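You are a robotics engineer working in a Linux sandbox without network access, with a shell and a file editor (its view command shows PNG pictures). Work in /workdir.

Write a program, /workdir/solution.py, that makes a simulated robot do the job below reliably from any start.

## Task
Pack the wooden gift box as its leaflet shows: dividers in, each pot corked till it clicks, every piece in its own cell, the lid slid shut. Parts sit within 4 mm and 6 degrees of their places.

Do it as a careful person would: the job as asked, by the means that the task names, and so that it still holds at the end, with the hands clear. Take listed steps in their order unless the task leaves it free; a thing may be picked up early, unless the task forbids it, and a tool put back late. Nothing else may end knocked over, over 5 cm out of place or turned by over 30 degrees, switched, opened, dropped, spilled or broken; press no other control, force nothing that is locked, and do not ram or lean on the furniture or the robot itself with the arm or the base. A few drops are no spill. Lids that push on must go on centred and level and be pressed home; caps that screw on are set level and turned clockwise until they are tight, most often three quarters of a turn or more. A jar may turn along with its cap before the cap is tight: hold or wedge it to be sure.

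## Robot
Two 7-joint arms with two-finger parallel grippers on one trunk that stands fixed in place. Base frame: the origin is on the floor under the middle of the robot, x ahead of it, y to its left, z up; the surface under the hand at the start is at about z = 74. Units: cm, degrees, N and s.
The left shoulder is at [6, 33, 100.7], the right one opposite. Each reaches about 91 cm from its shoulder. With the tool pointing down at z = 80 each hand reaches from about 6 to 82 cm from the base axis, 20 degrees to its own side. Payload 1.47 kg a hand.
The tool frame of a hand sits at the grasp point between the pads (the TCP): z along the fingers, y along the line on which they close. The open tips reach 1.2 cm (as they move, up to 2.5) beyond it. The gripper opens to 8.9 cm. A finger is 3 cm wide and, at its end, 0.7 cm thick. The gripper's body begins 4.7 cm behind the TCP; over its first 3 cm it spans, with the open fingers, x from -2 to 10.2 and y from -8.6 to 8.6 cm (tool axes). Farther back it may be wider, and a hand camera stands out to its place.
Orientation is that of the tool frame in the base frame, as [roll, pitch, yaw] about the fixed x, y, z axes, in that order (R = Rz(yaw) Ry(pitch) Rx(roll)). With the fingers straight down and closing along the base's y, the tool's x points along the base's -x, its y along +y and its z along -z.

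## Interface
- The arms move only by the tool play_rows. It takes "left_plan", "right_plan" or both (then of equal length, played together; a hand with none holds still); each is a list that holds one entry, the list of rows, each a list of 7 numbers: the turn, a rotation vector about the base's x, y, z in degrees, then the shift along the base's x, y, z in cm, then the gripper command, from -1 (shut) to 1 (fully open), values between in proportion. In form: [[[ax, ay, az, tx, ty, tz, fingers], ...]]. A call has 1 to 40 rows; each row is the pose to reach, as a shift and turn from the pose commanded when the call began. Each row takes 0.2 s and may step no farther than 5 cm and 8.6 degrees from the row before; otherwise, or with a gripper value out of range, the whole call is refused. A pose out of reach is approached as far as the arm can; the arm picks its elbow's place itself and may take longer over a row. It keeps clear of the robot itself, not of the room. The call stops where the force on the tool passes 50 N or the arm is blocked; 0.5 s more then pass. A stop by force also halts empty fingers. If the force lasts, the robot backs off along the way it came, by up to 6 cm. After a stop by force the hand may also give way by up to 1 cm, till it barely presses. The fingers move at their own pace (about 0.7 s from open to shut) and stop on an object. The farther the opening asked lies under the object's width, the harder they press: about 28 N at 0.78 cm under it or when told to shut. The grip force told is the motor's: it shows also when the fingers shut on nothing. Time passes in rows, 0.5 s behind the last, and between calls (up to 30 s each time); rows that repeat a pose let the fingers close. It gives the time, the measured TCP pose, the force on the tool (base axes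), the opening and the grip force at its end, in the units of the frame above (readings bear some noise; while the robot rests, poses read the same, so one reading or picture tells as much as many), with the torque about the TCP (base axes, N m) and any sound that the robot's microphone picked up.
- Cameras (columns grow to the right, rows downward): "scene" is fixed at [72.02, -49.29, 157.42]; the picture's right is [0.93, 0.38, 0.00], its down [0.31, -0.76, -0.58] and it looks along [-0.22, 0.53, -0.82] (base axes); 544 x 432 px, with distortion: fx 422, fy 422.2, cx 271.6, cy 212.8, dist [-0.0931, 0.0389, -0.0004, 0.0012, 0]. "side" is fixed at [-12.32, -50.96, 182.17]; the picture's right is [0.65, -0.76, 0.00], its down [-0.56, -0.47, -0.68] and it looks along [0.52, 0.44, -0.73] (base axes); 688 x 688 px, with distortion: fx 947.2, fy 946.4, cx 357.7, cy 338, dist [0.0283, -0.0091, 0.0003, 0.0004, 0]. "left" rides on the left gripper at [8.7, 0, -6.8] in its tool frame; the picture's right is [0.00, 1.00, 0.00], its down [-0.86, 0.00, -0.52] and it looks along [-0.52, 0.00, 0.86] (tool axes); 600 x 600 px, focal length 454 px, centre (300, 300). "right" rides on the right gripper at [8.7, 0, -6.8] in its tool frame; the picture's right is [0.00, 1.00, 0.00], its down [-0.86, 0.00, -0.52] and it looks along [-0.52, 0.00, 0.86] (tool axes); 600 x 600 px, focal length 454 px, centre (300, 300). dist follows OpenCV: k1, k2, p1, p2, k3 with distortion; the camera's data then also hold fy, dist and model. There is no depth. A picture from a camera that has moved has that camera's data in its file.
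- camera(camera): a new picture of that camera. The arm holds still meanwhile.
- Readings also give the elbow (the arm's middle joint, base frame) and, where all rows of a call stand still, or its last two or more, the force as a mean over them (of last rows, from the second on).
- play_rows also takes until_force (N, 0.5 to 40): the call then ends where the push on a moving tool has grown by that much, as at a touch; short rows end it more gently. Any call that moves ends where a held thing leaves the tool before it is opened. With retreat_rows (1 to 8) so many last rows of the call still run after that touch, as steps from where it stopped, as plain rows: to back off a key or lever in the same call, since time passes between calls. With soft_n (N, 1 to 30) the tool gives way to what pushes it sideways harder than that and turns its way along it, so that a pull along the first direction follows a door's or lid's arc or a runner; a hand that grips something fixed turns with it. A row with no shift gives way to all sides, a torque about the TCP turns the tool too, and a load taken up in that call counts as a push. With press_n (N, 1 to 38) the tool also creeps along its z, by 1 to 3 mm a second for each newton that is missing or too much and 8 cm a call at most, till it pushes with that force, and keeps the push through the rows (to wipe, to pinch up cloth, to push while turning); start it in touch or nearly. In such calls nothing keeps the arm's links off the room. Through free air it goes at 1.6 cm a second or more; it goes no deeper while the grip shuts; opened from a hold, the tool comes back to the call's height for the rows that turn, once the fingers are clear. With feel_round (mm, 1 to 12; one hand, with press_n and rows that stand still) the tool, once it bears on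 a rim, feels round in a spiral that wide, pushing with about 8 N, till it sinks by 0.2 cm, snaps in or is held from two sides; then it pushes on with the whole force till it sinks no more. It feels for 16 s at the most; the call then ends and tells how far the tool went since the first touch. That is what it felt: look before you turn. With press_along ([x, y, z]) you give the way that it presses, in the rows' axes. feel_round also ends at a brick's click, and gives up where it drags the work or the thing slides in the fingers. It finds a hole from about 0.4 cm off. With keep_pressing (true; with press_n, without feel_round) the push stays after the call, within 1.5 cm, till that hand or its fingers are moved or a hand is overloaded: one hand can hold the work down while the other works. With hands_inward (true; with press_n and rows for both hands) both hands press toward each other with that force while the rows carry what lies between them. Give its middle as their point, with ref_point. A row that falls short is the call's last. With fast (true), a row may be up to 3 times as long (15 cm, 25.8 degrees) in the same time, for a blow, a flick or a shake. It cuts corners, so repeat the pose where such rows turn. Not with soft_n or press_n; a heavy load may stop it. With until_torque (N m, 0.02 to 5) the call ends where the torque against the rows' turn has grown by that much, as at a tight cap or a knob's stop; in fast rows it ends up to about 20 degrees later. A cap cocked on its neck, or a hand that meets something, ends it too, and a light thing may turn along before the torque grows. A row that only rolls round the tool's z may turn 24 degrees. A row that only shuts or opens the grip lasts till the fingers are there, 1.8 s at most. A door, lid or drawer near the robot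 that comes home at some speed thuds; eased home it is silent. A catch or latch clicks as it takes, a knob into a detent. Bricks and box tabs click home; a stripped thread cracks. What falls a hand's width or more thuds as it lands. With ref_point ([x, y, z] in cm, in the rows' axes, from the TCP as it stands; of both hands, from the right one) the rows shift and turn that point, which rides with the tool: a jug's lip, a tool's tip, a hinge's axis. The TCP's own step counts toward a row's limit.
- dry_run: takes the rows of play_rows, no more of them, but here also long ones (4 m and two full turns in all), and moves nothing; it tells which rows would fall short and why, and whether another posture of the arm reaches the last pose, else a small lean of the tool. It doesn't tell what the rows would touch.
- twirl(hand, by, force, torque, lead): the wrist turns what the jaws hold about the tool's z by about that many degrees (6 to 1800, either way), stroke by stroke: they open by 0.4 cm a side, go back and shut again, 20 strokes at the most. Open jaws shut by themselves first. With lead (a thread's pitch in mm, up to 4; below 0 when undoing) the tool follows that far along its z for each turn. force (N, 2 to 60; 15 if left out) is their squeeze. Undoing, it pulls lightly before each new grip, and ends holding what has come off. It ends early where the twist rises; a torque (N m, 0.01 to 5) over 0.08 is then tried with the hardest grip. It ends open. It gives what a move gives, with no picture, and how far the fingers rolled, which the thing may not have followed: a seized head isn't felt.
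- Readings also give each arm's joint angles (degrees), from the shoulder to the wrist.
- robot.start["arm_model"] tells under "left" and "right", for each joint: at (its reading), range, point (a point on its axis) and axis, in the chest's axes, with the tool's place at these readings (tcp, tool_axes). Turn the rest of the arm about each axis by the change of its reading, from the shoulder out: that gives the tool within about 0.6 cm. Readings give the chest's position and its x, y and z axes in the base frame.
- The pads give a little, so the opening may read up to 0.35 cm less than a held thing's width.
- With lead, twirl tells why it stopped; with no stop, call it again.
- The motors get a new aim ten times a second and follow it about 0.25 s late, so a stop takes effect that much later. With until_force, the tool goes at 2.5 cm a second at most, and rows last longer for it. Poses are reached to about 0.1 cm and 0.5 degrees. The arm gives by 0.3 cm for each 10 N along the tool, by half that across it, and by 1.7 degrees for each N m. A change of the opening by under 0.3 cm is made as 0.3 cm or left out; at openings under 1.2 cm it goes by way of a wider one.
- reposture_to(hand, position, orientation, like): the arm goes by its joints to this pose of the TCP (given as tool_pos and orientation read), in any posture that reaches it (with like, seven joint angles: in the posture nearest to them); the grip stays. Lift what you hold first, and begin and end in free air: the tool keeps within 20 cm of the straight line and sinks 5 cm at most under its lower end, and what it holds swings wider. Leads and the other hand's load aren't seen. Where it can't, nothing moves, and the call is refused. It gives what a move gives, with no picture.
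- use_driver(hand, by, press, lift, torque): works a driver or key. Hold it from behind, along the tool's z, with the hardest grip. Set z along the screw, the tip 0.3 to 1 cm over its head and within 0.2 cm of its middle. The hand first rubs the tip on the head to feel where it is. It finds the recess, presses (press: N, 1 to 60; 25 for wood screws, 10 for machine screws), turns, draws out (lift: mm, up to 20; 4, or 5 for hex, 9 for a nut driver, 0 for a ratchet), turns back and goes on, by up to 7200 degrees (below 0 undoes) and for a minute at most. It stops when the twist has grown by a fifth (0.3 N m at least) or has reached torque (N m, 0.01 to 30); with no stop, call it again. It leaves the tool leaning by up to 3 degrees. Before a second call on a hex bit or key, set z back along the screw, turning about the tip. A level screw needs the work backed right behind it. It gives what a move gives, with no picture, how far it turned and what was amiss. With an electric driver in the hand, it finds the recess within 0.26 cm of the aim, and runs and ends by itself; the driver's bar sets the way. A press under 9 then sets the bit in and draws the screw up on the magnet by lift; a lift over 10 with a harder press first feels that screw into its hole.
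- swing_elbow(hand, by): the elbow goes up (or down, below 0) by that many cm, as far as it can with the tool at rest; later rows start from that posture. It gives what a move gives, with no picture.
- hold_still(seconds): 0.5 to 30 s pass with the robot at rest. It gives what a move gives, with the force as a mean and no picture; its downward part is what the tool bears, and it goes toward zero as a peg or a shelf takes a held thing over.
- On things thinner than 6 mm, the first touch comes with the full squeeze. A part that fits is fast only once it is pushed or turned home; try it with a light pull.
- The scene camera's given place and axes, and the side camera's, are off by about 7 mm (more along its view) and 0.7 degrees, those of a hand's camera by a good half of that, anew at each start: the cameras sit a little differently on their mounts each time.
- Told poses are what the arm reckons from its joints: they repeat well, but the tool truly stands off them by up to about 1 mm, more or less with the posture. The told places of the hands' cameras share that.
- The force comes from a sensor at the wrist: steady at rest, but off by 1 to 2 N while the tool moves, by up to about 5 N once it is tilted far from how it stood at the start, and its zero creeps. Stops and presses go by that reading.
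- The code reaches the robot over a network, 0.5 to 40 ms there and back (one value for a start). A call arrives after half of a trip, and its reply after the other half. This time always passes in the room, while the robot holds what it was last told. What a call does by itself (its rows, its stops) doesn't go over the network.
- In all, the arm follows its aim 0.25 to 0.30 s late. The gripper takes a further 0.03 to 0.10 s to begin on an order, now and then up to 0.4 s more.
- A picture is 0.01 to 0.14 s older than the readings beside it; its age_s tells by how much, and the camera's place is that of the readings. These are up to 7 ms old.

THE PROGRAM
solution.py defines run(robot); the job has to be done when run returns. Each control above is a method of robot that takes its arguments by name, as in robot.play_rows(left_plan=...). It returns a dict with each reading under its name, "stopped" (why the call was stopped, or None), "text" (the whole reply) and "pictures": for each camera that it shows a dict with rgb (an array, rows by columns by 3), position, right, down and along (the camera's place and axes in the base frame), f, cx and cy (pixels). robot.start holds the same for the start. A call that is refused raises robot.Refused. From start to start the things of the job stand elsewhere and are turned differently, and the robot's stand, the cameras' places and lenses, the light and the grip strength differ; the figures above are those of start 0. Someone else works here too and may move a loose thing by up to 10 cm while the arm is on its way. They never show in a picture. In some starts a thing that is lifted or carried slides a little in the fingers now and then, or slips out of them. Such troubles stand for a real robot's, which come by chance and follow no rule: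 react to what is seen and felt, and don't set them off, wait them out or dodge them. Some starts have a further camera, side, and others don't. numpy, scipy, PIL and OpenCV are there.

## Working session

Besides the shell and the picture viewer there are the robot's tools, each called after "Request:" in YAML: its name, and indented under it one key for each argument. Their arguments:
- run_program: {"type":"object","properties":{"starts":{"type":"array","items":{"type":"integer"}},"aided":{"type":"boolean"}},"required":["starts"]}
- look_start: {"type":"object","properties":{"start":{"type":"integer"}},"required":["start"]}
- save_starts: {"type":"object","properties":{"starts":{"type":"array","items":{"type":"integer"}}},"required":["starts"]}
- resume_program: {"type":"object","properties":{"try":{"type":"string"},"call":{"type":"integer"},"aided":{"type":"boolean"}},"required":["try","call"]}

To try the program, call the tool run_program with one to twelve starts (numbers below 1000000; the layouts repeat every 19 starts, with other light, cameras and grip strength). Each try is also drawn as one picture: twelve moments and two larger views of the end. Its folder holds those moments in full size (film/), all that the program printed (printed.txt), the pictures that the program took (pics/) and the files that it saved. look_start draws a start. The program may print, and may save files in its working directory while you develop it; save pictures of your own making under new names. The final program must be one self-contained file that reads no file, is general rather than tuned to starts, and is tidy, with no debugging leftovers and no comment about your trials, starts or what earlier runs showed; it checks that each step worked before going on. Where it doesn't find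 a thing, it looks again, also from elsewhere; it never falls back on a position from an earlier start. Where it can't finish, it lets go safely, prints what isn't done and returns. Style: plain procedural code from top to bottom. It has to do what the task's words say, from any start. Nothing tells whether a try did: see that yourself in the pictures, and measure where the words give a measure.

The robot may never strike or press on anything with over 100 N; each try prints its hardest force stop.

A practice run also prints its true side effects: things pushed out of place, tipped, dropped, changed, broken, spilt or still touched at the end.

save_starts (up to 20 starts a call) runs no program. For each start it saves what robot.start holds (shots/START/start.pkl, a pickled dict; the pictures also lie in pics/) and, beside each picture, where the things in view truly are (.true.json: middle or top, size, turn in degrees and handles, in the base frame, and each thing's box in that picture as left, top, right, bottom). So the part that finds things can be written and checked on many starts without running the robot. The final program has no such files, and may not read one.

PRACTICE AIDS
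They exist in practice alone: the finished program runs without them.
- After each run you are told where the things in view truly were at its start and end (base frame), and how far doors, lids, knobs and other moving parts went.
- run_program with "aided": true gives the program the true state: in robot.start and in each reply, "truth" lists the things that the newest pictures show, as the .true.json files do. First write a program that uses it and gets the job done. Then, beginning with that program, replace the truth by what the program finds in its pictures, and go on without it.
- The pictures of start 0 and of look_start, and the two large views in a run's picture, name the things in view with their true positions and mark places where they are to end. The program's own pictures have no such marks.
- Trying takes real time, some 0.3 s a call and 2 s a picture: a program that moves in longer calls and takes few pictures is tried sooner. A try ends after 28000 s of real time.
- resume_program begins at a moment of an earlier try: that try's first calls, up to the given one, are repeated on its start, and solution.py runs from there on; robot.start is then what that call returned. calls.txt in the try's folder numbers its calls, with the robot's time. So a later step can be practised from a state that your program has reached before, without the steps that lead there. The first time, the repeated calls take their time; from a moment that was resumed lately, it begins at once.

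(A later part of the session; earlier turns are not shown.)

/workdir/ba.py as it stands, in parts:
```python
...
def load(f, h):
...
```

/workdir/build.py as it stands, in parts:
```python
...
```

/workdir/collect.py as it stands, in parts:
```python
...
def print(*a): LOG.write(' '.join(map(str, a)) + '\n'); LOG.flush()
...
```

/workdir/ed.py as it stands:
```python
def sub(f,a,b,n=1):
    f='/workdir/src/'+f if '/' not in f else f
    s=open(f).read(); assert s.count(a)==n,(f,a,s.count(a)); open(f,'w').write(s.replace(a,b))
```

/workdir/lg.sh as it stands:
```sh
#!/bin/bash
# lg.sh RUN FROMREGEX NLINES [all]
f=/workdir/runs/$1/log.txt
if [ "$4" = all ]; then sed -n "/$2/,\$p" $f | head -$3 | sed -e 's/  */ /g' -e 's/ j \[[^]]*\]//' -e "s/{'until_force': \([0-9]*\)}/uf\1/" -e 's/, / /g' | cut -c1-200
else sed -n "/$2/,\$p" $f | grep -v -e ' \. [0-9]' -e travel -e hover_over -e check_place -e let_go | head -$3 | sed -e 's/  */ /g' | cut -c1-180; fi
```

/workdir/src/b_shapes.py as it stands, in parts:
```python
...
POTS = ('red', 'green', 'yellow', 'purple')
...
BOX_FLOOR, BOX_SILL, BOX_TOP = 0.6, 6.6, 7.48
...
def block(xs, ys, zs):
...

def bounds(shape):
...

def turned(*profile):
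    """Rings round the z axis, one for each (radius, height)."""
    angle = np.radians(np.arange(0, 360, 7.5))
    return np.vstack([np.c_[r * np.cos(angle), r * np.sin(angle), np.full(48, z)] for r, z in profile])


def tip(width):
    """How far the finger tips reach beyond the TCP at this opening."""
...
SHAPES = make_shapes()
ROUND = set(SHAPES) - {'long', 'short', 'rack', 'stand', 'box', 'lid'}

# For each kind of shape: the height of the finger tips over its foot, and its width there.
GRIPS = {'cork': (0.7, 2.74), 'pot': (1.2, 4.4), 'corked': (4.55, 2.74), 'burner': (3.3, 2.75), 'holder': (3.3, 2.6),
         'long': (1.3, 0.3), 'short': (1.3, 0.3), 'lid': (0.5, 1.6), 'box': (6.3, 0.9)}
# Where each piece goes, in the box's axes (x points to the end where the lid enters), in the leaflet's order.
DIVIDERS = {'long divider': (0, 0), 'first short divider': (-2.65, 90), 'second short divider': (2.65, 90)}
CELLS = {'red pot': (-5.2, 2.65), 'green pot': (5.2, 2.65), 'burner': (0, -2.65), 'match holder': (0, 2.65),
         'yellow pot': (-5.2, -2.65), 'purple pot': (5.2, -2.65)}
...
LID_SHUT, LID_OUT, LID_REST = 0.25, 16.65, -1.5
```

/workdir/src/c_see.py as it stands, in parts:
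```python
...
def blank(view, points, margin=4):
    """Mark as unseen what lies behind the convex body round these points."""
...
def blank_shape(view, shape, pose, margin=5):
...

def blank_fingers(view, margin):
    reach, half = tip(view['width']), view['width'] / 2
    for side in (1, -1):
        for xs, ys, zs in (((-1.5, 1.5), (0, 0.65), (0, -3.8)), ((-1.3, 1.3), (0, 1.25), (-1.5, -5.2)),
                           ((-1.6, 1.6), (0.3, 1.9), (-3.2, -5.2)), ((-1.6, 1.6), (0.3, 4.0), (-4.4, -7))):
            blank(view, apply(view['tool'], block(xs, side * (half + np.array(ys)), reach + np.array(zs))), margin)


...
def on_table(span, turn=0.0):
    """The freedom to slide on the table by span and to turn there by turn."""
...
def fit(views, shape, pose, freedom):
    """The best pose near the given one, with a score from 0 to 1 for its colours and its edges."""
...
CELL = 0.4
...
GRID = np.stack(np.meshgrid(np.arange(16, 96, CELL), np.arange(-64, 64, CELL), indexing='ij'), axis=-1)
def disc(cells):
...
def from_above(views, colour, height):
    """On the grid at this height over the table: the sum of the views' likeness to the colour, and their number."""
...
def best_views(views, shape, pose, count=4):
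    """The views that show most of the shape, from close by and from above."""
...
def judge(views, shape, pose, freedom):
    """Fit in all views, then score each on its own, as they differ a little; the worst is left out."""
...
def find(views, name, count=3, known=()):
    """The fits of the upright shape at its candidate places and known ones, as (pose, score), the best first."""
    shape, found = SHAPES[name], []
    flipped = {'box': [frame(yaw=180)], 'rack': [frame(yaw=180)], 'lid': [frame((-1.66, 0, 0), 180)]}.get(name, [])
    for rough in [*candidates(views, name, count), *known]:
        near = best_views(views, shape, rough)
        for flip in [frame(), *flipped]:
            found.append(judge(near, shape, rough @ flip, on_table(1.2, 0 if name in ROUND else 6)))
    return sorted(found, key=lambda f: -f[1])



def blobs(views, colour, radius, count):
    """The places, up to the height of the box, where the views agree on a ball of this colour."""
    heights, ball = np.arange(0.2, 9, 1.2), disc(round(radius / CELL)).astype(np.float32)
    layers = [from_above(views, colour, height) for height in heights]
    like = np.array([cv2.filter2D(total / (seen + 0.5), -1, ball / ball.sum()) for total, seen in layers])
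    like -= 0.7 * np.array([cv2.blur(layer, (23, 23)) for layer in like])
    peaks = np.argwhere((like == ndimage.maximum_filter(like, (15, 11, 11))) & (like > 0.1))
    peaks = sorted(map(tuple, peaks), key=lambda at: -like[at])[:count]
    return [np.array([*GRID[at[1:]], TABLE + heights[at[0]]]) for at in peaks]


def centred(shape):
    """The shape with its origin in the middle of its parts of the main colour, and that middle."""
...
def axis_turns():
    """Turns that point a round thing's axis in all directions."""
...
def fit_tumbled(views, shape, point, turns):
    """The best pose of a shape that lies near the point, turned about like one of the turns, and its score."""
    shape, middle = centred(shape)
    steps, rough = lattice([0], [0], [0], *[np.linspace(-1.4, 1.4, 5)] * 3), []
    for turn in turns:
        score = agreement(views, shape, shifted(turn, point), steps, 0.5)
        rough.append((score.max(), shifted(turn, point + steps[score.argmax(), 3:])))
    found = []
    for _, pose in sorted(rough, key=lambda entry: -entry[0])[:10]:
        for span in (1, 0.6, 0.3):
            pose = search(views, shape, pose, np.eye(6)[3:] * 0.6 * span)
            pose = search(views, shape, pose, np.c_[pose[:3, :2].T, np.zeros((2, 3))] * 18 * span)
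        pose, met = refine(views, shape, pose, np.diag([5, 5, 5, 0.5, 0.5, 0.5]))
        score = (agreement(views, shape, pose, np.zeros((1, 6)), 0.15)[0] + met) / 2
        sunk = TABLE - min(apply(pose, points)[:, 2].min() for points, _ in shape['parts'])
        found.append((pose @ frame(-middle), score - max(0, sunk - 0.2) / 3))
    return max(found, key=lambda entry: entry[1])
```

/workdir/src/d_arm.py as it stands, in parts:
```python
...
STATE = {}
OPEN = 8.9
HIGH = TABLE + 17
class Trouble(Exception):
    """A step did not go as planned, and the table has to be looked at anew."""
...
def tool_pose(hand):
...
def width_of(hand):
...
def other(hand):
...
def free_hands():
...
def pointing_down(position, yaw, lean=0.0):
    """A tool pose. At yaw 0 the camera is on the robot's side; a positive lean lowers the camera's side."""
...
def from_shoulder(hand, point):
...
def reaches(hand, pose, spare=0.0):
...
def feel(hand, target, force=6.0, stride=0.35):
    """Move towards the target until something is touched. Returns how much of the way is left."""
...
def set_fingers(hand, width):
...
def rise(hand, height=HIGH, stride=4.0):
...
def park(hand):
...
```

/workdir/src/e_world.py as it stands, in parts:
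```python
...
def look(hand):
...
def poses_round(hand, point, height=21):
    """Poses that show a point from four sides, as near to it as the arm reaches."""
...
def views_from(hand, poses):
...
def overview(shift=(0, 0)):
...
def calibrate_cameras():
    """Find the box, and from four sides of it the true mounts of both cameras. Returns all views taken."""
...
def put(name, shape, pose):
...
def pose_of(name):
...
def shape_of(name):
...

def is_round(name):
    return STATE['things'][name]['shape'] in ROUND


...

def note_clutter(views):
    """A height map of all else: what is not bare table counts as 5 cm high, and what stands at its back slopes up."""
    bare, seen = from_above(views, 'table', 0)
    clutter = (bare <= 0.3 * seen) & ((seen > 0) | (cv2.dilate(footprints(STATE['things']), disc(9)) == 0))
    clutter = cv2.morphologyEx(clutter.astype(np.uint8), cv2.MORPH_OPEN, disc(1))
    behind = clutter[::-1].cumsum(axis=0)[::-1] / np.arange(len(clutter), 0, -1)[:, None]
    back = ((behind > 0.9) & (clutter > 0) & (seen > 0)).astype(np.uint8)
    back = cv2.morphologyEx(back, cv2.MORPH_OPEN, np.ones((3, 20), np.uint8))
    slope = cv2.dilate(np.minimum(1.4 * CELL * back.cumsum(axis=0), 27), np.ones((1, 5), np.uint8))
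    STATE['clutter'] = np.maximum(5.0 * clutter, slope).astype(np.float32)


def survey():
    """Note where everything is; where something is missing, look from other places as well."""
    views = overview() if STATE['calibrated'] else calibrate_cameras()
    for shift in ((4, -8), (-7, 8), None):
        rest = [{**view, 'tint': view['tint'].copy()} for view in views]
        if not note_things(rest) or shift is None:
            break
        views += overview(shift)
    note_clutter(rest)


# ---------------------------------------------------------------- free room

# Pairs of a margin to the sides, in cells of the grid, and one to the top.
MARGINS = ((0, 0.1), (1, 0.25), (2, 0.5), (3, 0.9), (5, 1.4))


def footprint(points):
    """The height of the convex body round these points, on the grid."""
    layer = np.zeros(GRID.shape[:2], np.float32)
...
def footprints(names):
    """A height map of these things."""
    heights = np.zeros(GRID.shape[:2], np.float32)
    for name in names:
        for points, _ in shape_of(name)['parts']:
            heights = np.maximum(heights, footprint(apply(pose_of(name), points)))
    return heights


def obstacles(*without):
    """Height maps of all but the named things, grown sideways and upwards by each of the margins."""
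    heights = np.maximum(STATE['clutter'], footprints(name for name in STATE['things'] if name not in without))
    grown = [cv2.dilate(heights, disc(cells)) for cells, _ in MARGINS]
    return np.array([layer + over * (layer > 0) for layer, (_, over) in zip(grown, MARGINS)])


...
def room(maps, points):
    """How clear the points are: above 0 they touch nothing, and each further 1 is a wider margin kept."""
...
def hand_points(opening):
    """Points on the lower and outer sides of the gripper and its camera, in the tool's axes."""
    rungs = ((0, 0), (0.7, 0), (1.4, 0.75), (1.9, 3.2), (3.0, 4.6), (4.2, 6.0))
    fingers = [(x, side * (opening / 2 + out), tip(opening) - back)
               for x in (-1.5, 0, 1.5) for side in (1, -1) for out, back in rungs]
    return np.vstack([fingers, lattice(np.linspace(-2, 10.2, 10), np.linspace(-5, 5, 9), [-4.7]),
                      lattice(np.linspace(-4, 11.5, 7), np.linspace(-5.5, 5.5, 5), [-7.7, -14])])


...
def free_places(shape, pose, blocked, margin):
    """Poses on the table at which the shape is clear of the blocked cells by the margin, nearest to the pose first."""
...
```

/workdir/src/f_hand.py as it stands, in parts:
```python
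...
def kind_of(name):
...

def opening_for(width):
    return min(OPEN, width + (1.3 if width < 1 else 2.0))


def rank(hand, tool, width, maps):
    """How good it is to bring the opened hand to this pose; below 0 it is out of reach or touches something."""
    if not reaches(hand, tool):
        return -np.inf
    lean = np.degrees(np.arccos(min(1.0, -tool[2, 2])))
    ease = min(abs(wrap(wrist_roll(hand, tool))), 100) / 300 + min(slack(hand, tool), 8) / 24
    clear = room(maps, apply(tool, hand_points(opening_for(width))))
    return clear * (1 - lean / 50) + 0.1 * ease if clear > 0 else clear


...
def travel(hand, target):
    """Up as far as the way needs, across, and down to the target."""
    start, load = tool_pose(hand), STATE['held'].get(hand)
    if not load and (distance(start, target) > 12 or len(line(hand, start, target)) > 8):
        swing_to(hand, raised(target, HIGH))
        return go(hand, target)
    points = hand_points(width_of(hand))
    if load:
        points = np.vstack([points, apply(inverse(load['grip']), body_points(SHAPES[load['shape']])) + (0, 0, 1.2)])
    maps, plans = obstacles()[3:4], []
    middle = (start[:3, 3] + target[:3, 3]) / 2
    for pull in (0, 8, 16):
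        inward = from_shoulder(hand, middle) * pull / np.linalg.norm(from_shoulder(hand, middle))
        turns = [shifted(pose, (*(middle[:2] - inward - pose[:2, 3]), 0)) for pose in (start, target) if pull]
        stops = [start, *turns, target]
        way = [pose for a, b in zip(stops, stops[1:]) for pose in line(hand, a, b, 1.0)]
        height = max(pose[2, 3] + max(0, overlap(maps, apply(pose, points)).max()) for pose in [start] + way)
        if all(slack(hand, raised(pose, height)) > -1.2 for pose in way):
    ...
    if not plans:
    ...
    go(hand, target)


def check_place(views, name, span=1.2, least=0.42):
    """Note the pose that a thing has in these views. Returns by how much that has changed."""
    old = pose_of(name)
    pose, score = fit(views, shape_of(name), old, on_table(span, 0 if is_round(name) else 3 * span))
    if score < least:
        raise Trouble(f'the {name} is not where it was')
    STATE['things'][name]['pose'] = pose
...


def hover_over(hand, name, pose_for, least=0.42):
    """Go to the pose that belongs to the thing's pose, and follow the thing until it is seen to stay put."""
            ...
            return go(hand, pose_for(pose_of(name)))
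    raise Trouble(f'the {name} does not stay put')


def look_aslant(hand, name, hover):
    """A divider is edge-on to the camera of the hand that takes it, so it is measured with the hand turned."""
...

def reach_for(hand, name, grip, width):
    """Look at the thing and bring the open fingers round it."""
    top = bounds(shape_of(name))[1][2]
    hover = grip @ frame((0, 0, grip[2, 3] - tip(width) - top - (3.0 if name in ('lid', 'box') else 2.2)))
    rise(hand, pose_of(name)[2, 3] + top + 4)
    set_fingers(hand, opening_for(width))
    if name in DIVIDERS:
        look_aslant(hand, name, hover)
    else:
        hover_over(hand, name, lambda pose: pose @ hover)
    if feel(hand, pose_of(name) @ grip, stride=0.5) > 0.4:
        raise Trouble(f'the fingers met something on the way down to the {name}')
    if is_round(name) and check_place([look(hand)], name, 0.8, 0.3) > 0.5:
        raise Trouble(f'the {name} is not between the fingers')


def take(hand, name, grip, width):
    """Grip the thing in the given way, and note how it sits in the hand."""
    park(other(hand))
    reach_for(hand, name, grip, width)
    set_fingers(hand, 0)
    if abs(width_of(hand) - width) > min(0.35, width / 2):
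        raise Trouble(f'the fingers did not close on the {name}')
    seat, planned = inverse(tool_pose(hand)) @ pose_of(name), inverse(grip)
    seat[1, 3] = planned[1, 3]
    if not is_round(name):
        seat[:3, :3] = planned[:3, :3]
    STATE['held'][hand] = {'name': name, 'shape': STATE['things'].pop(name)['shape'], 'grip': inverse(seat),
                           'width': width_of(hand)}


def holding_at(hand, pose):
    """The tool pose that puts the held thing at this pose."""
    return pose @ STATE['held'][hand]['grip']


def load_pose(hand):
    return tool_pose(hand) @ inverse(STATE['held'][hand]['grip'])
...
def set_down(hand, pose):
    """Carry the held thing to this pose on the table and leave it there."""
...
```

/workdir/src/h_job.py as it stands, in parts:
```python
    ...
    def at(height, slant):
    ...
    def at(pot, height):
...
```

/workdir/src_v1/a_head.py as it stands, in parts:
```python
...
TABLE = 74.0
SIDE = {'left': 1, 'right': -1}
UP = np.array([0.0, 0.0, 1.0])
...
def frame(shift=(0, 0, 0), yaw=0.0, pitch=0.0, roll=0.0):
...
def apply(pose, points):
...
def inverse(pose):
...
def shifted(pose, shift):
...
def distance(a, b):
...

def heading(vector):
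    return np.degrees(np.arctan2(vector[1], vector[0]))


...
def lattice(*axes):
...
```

```bash
cd /workdir && cat tmp/t4.py && python3 - <<'E'
exec(open('dev.py').read())
T=pickle.load(open('runs/011_start11/end.pkl','rb'))
seen=set()
for t in T:
    if t['name'] in('yellow pot','long divider','short divider','sliding lid') and t['name'] not in seen: print(t); seen.add(t['name'])
E
ls runs/011_start11 | head -20; ./lg.sh 011_start1 fit_lid 60 all | tail -32
```

```text
exec(open('/workdir/dev.py').read())
import re
def after(run,pat,k=8):
    L=open(f'runs/{run}/log.txt').read(); i=L.index(pat); n=int(re.findall(r'pic (\d+)',L[i:])[0])
    return [vview(run,j) for j in range(n,n+k)], n
for run,pat,shape,r in (('011_start11','slipped out','yellow corked',1.6),('011_start2','slipped out','cork',1.1),('011_start12','slipped out','burner',1.2)):
    V,n=after(run,pat); B=pose_of('box')
    t=time.time(); P=blobs(V,SHAPES[shape]['parts'][0][1],r,6); print(run,shape,[p.round(1).tolist() for p in P],round(time.time()-t,1))
    for p in P[:4]:
        t=time.time(); near=best_views(V,SHAPES[shape],frame(p)); pose,s=fit_tumbled(near,SHAPES[shape],p,axis_turns())
        print('   ',pose[:3,3],pose[:3,2],round(s,2),round(time.time()-t,1))
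{'name': 'long divider', 'centre': [60.1, 14.9, 76.3], 'size': [15.5, 0.3, 3.4], 'yaw': -91.0, 'tilt': 0, 'foot_top_z': [74.6, 78.0]}
{'name': 'short divider', 'centre': [60.2, 17.5, 76.3], 'size': [10.2, 0.3, 3.4], 'yaw': -1.0, 'tilt': 0, 'foot_top_z': [74.6, 78.0]}
{'name': 'yellow pot', 'centre': [56.9, 26.7, 76.1], 'size': [4.4, 4.4, 4.4], 'yaw': -59.0, 'tilt': 92, 'foot_top_z': [73.3, 79.0]}
{'name': 'sliding lid', 'centre': [76.7, -14.6, 75.0], 'size': [16.8, 11.0, 2.1], 'yaw': -128.0, 'tilt': 0, 'foot_top_z': [74.0, 76.1]}
calls.txt
end.pkl
film
film.png
log.txt
pics
printed.txt
s016.pkl
s086.pkl
s110.pkl
s134.pkl
s158.pkl
solution.py
v001.pkl
v002.pkl
v003.pkl
v004.pkl
v005.pkl
v006.pkl
v007.pkl
 586.4 travel left [48.66 -16.37 81.55 y-75.0 t0.0]
 592.9 . 349 repo l [48.62 -16.40 91.00 y-75.0 t0.1] w 3.55 F [0.6 0.1 -0.1] M [-0.02 0.1 -0.01] 
 597.4 . 350 play l 20 uf12 [48.71 -16.37 81.54 y-75.0 t0.1] w 3.55 F [0.2 0.0 0.1] M [-0.01 0.03 0.0] 
 597.4 pic 73 left
 597.4 fit ['lid'] ([56.05 -14.55 74.00 y-165.1 t0.0] 0.76) moved [-0.06 0.05 -0.15 0. ] err [-0.05 -0.05 0.2 ] -0.1
 597.4 check_place . lid -> 0.17
 598.4 . 352 play l 2 uf12 [48.71 -16.51 81.59 y-75.0 t0.4] w 3.55 F [0.5 -0.1 0.0] M [0.01 0.08 -0.01] 
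 601.0 . 353 play l 10 {'until_force': 6.0} [48.69 -16.50 76.88 y-75.0 t0.4] w 3.55 F [0.1 0.0 0.3] M [0.0 0.02 0.0] 
 601.0 feel left [48.71 -16.51 76.95 y-75.1 t0.0] -> -0.07
 601.9 . 354 play l 1 [48.70 -16.50 76.90 y-75.0 t0.4] w 1.6 F [-0.3 0.4 1.5] M [0.1 0.11 0.0] 
 601.9 hover_over left box . 0.40
 601.9 travel left [62.55 13.55 86.61 y-205.3 t0.0]
 607.4 . 355 play l 24 [62.59 13.53 86.71 y-205.4 t0.0] w 1.6 F [0.0 0.1 -1.0] M [0.04 -0.02 0.0] 
 608.1 . 356 play l 1 [62.60 13.54 86.68 y-205.4 t0.1] w 1.6 F [0.1 -0.1 -1.0] M [0.06 0.01 -0.01] 
 608.1 pic 74 left
 608.1 HELD sliding lid [ 0.05 -0.05 0.17] tilt 0 yaw 0.4
 608.1 fit ['box'] ([59.95 8.07 74.00 y64.6 t0.0] 0.82) moved [-0.04 0.01 0.03 0. ] err [-0.05 -0.03 0.04] -0.4
 608.1 check_place . box -> 0.03
 608.1 reseat left [59.31 6.71 81.48 y64.6 t0.0]
 611.5 . 358 play l 14 uf10 [62.63 13.55 84.41 y-205.5 t0.1] w 1.6 F [0.6 0.3 6.9] M [0.07 0.41 -0.04] 
 611.5 feel left [62.57 13.58 83.91 y-205.4 t0.0] 10 0.20 -> 0.50
 612.5 . 359 play l 2 [62.57 13.56 85.10 y-205.4 t0.3] w 1.6 F [0.6 0.0 -1.1] M [0.03 0.06 0.0] 
 612.5 hover_over left box . 0.40
 612.5 travel left [64.07 16.74 86.61 y-205.4 t0.0]
 613.9 . 360 play l 4 [64.03 16.78 86.57 y-205.4 t0.1] w 1.6 F [0.3 -0.1 -0.8] M [0.05 0.03 0.0] 
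 613.9 pic 75 left
 613.9 HELD sliding lid [ 0.04 -0. 0.16] tilt 0 yaw 0.4
 613.9 fit ['box'] ([59.92 8.07 74.00 y64.6 t0.0] 0.76) moved [-0.02 -0.02 0.01 0. ] err [-0.08 -0.03 0.04] -0.4
 613.9 check_place . box -> 0.03
 619.2 . 362 play l 24 uf12 [69.04 27.30 85.82 y-205.3 t0.7] w 1.6 F [0.4 -0.1 -0.7] M [0.05 0.03 -0.01] 
 621.2 . 363 play l 7 uf12 [70.34 29.95 85.66 y-205.4 t1.2] w 1.6 F [0.3 -0.2 -0.8] M [0.06 0.02 -0.01] 
 621.2 hold_box_down right
```

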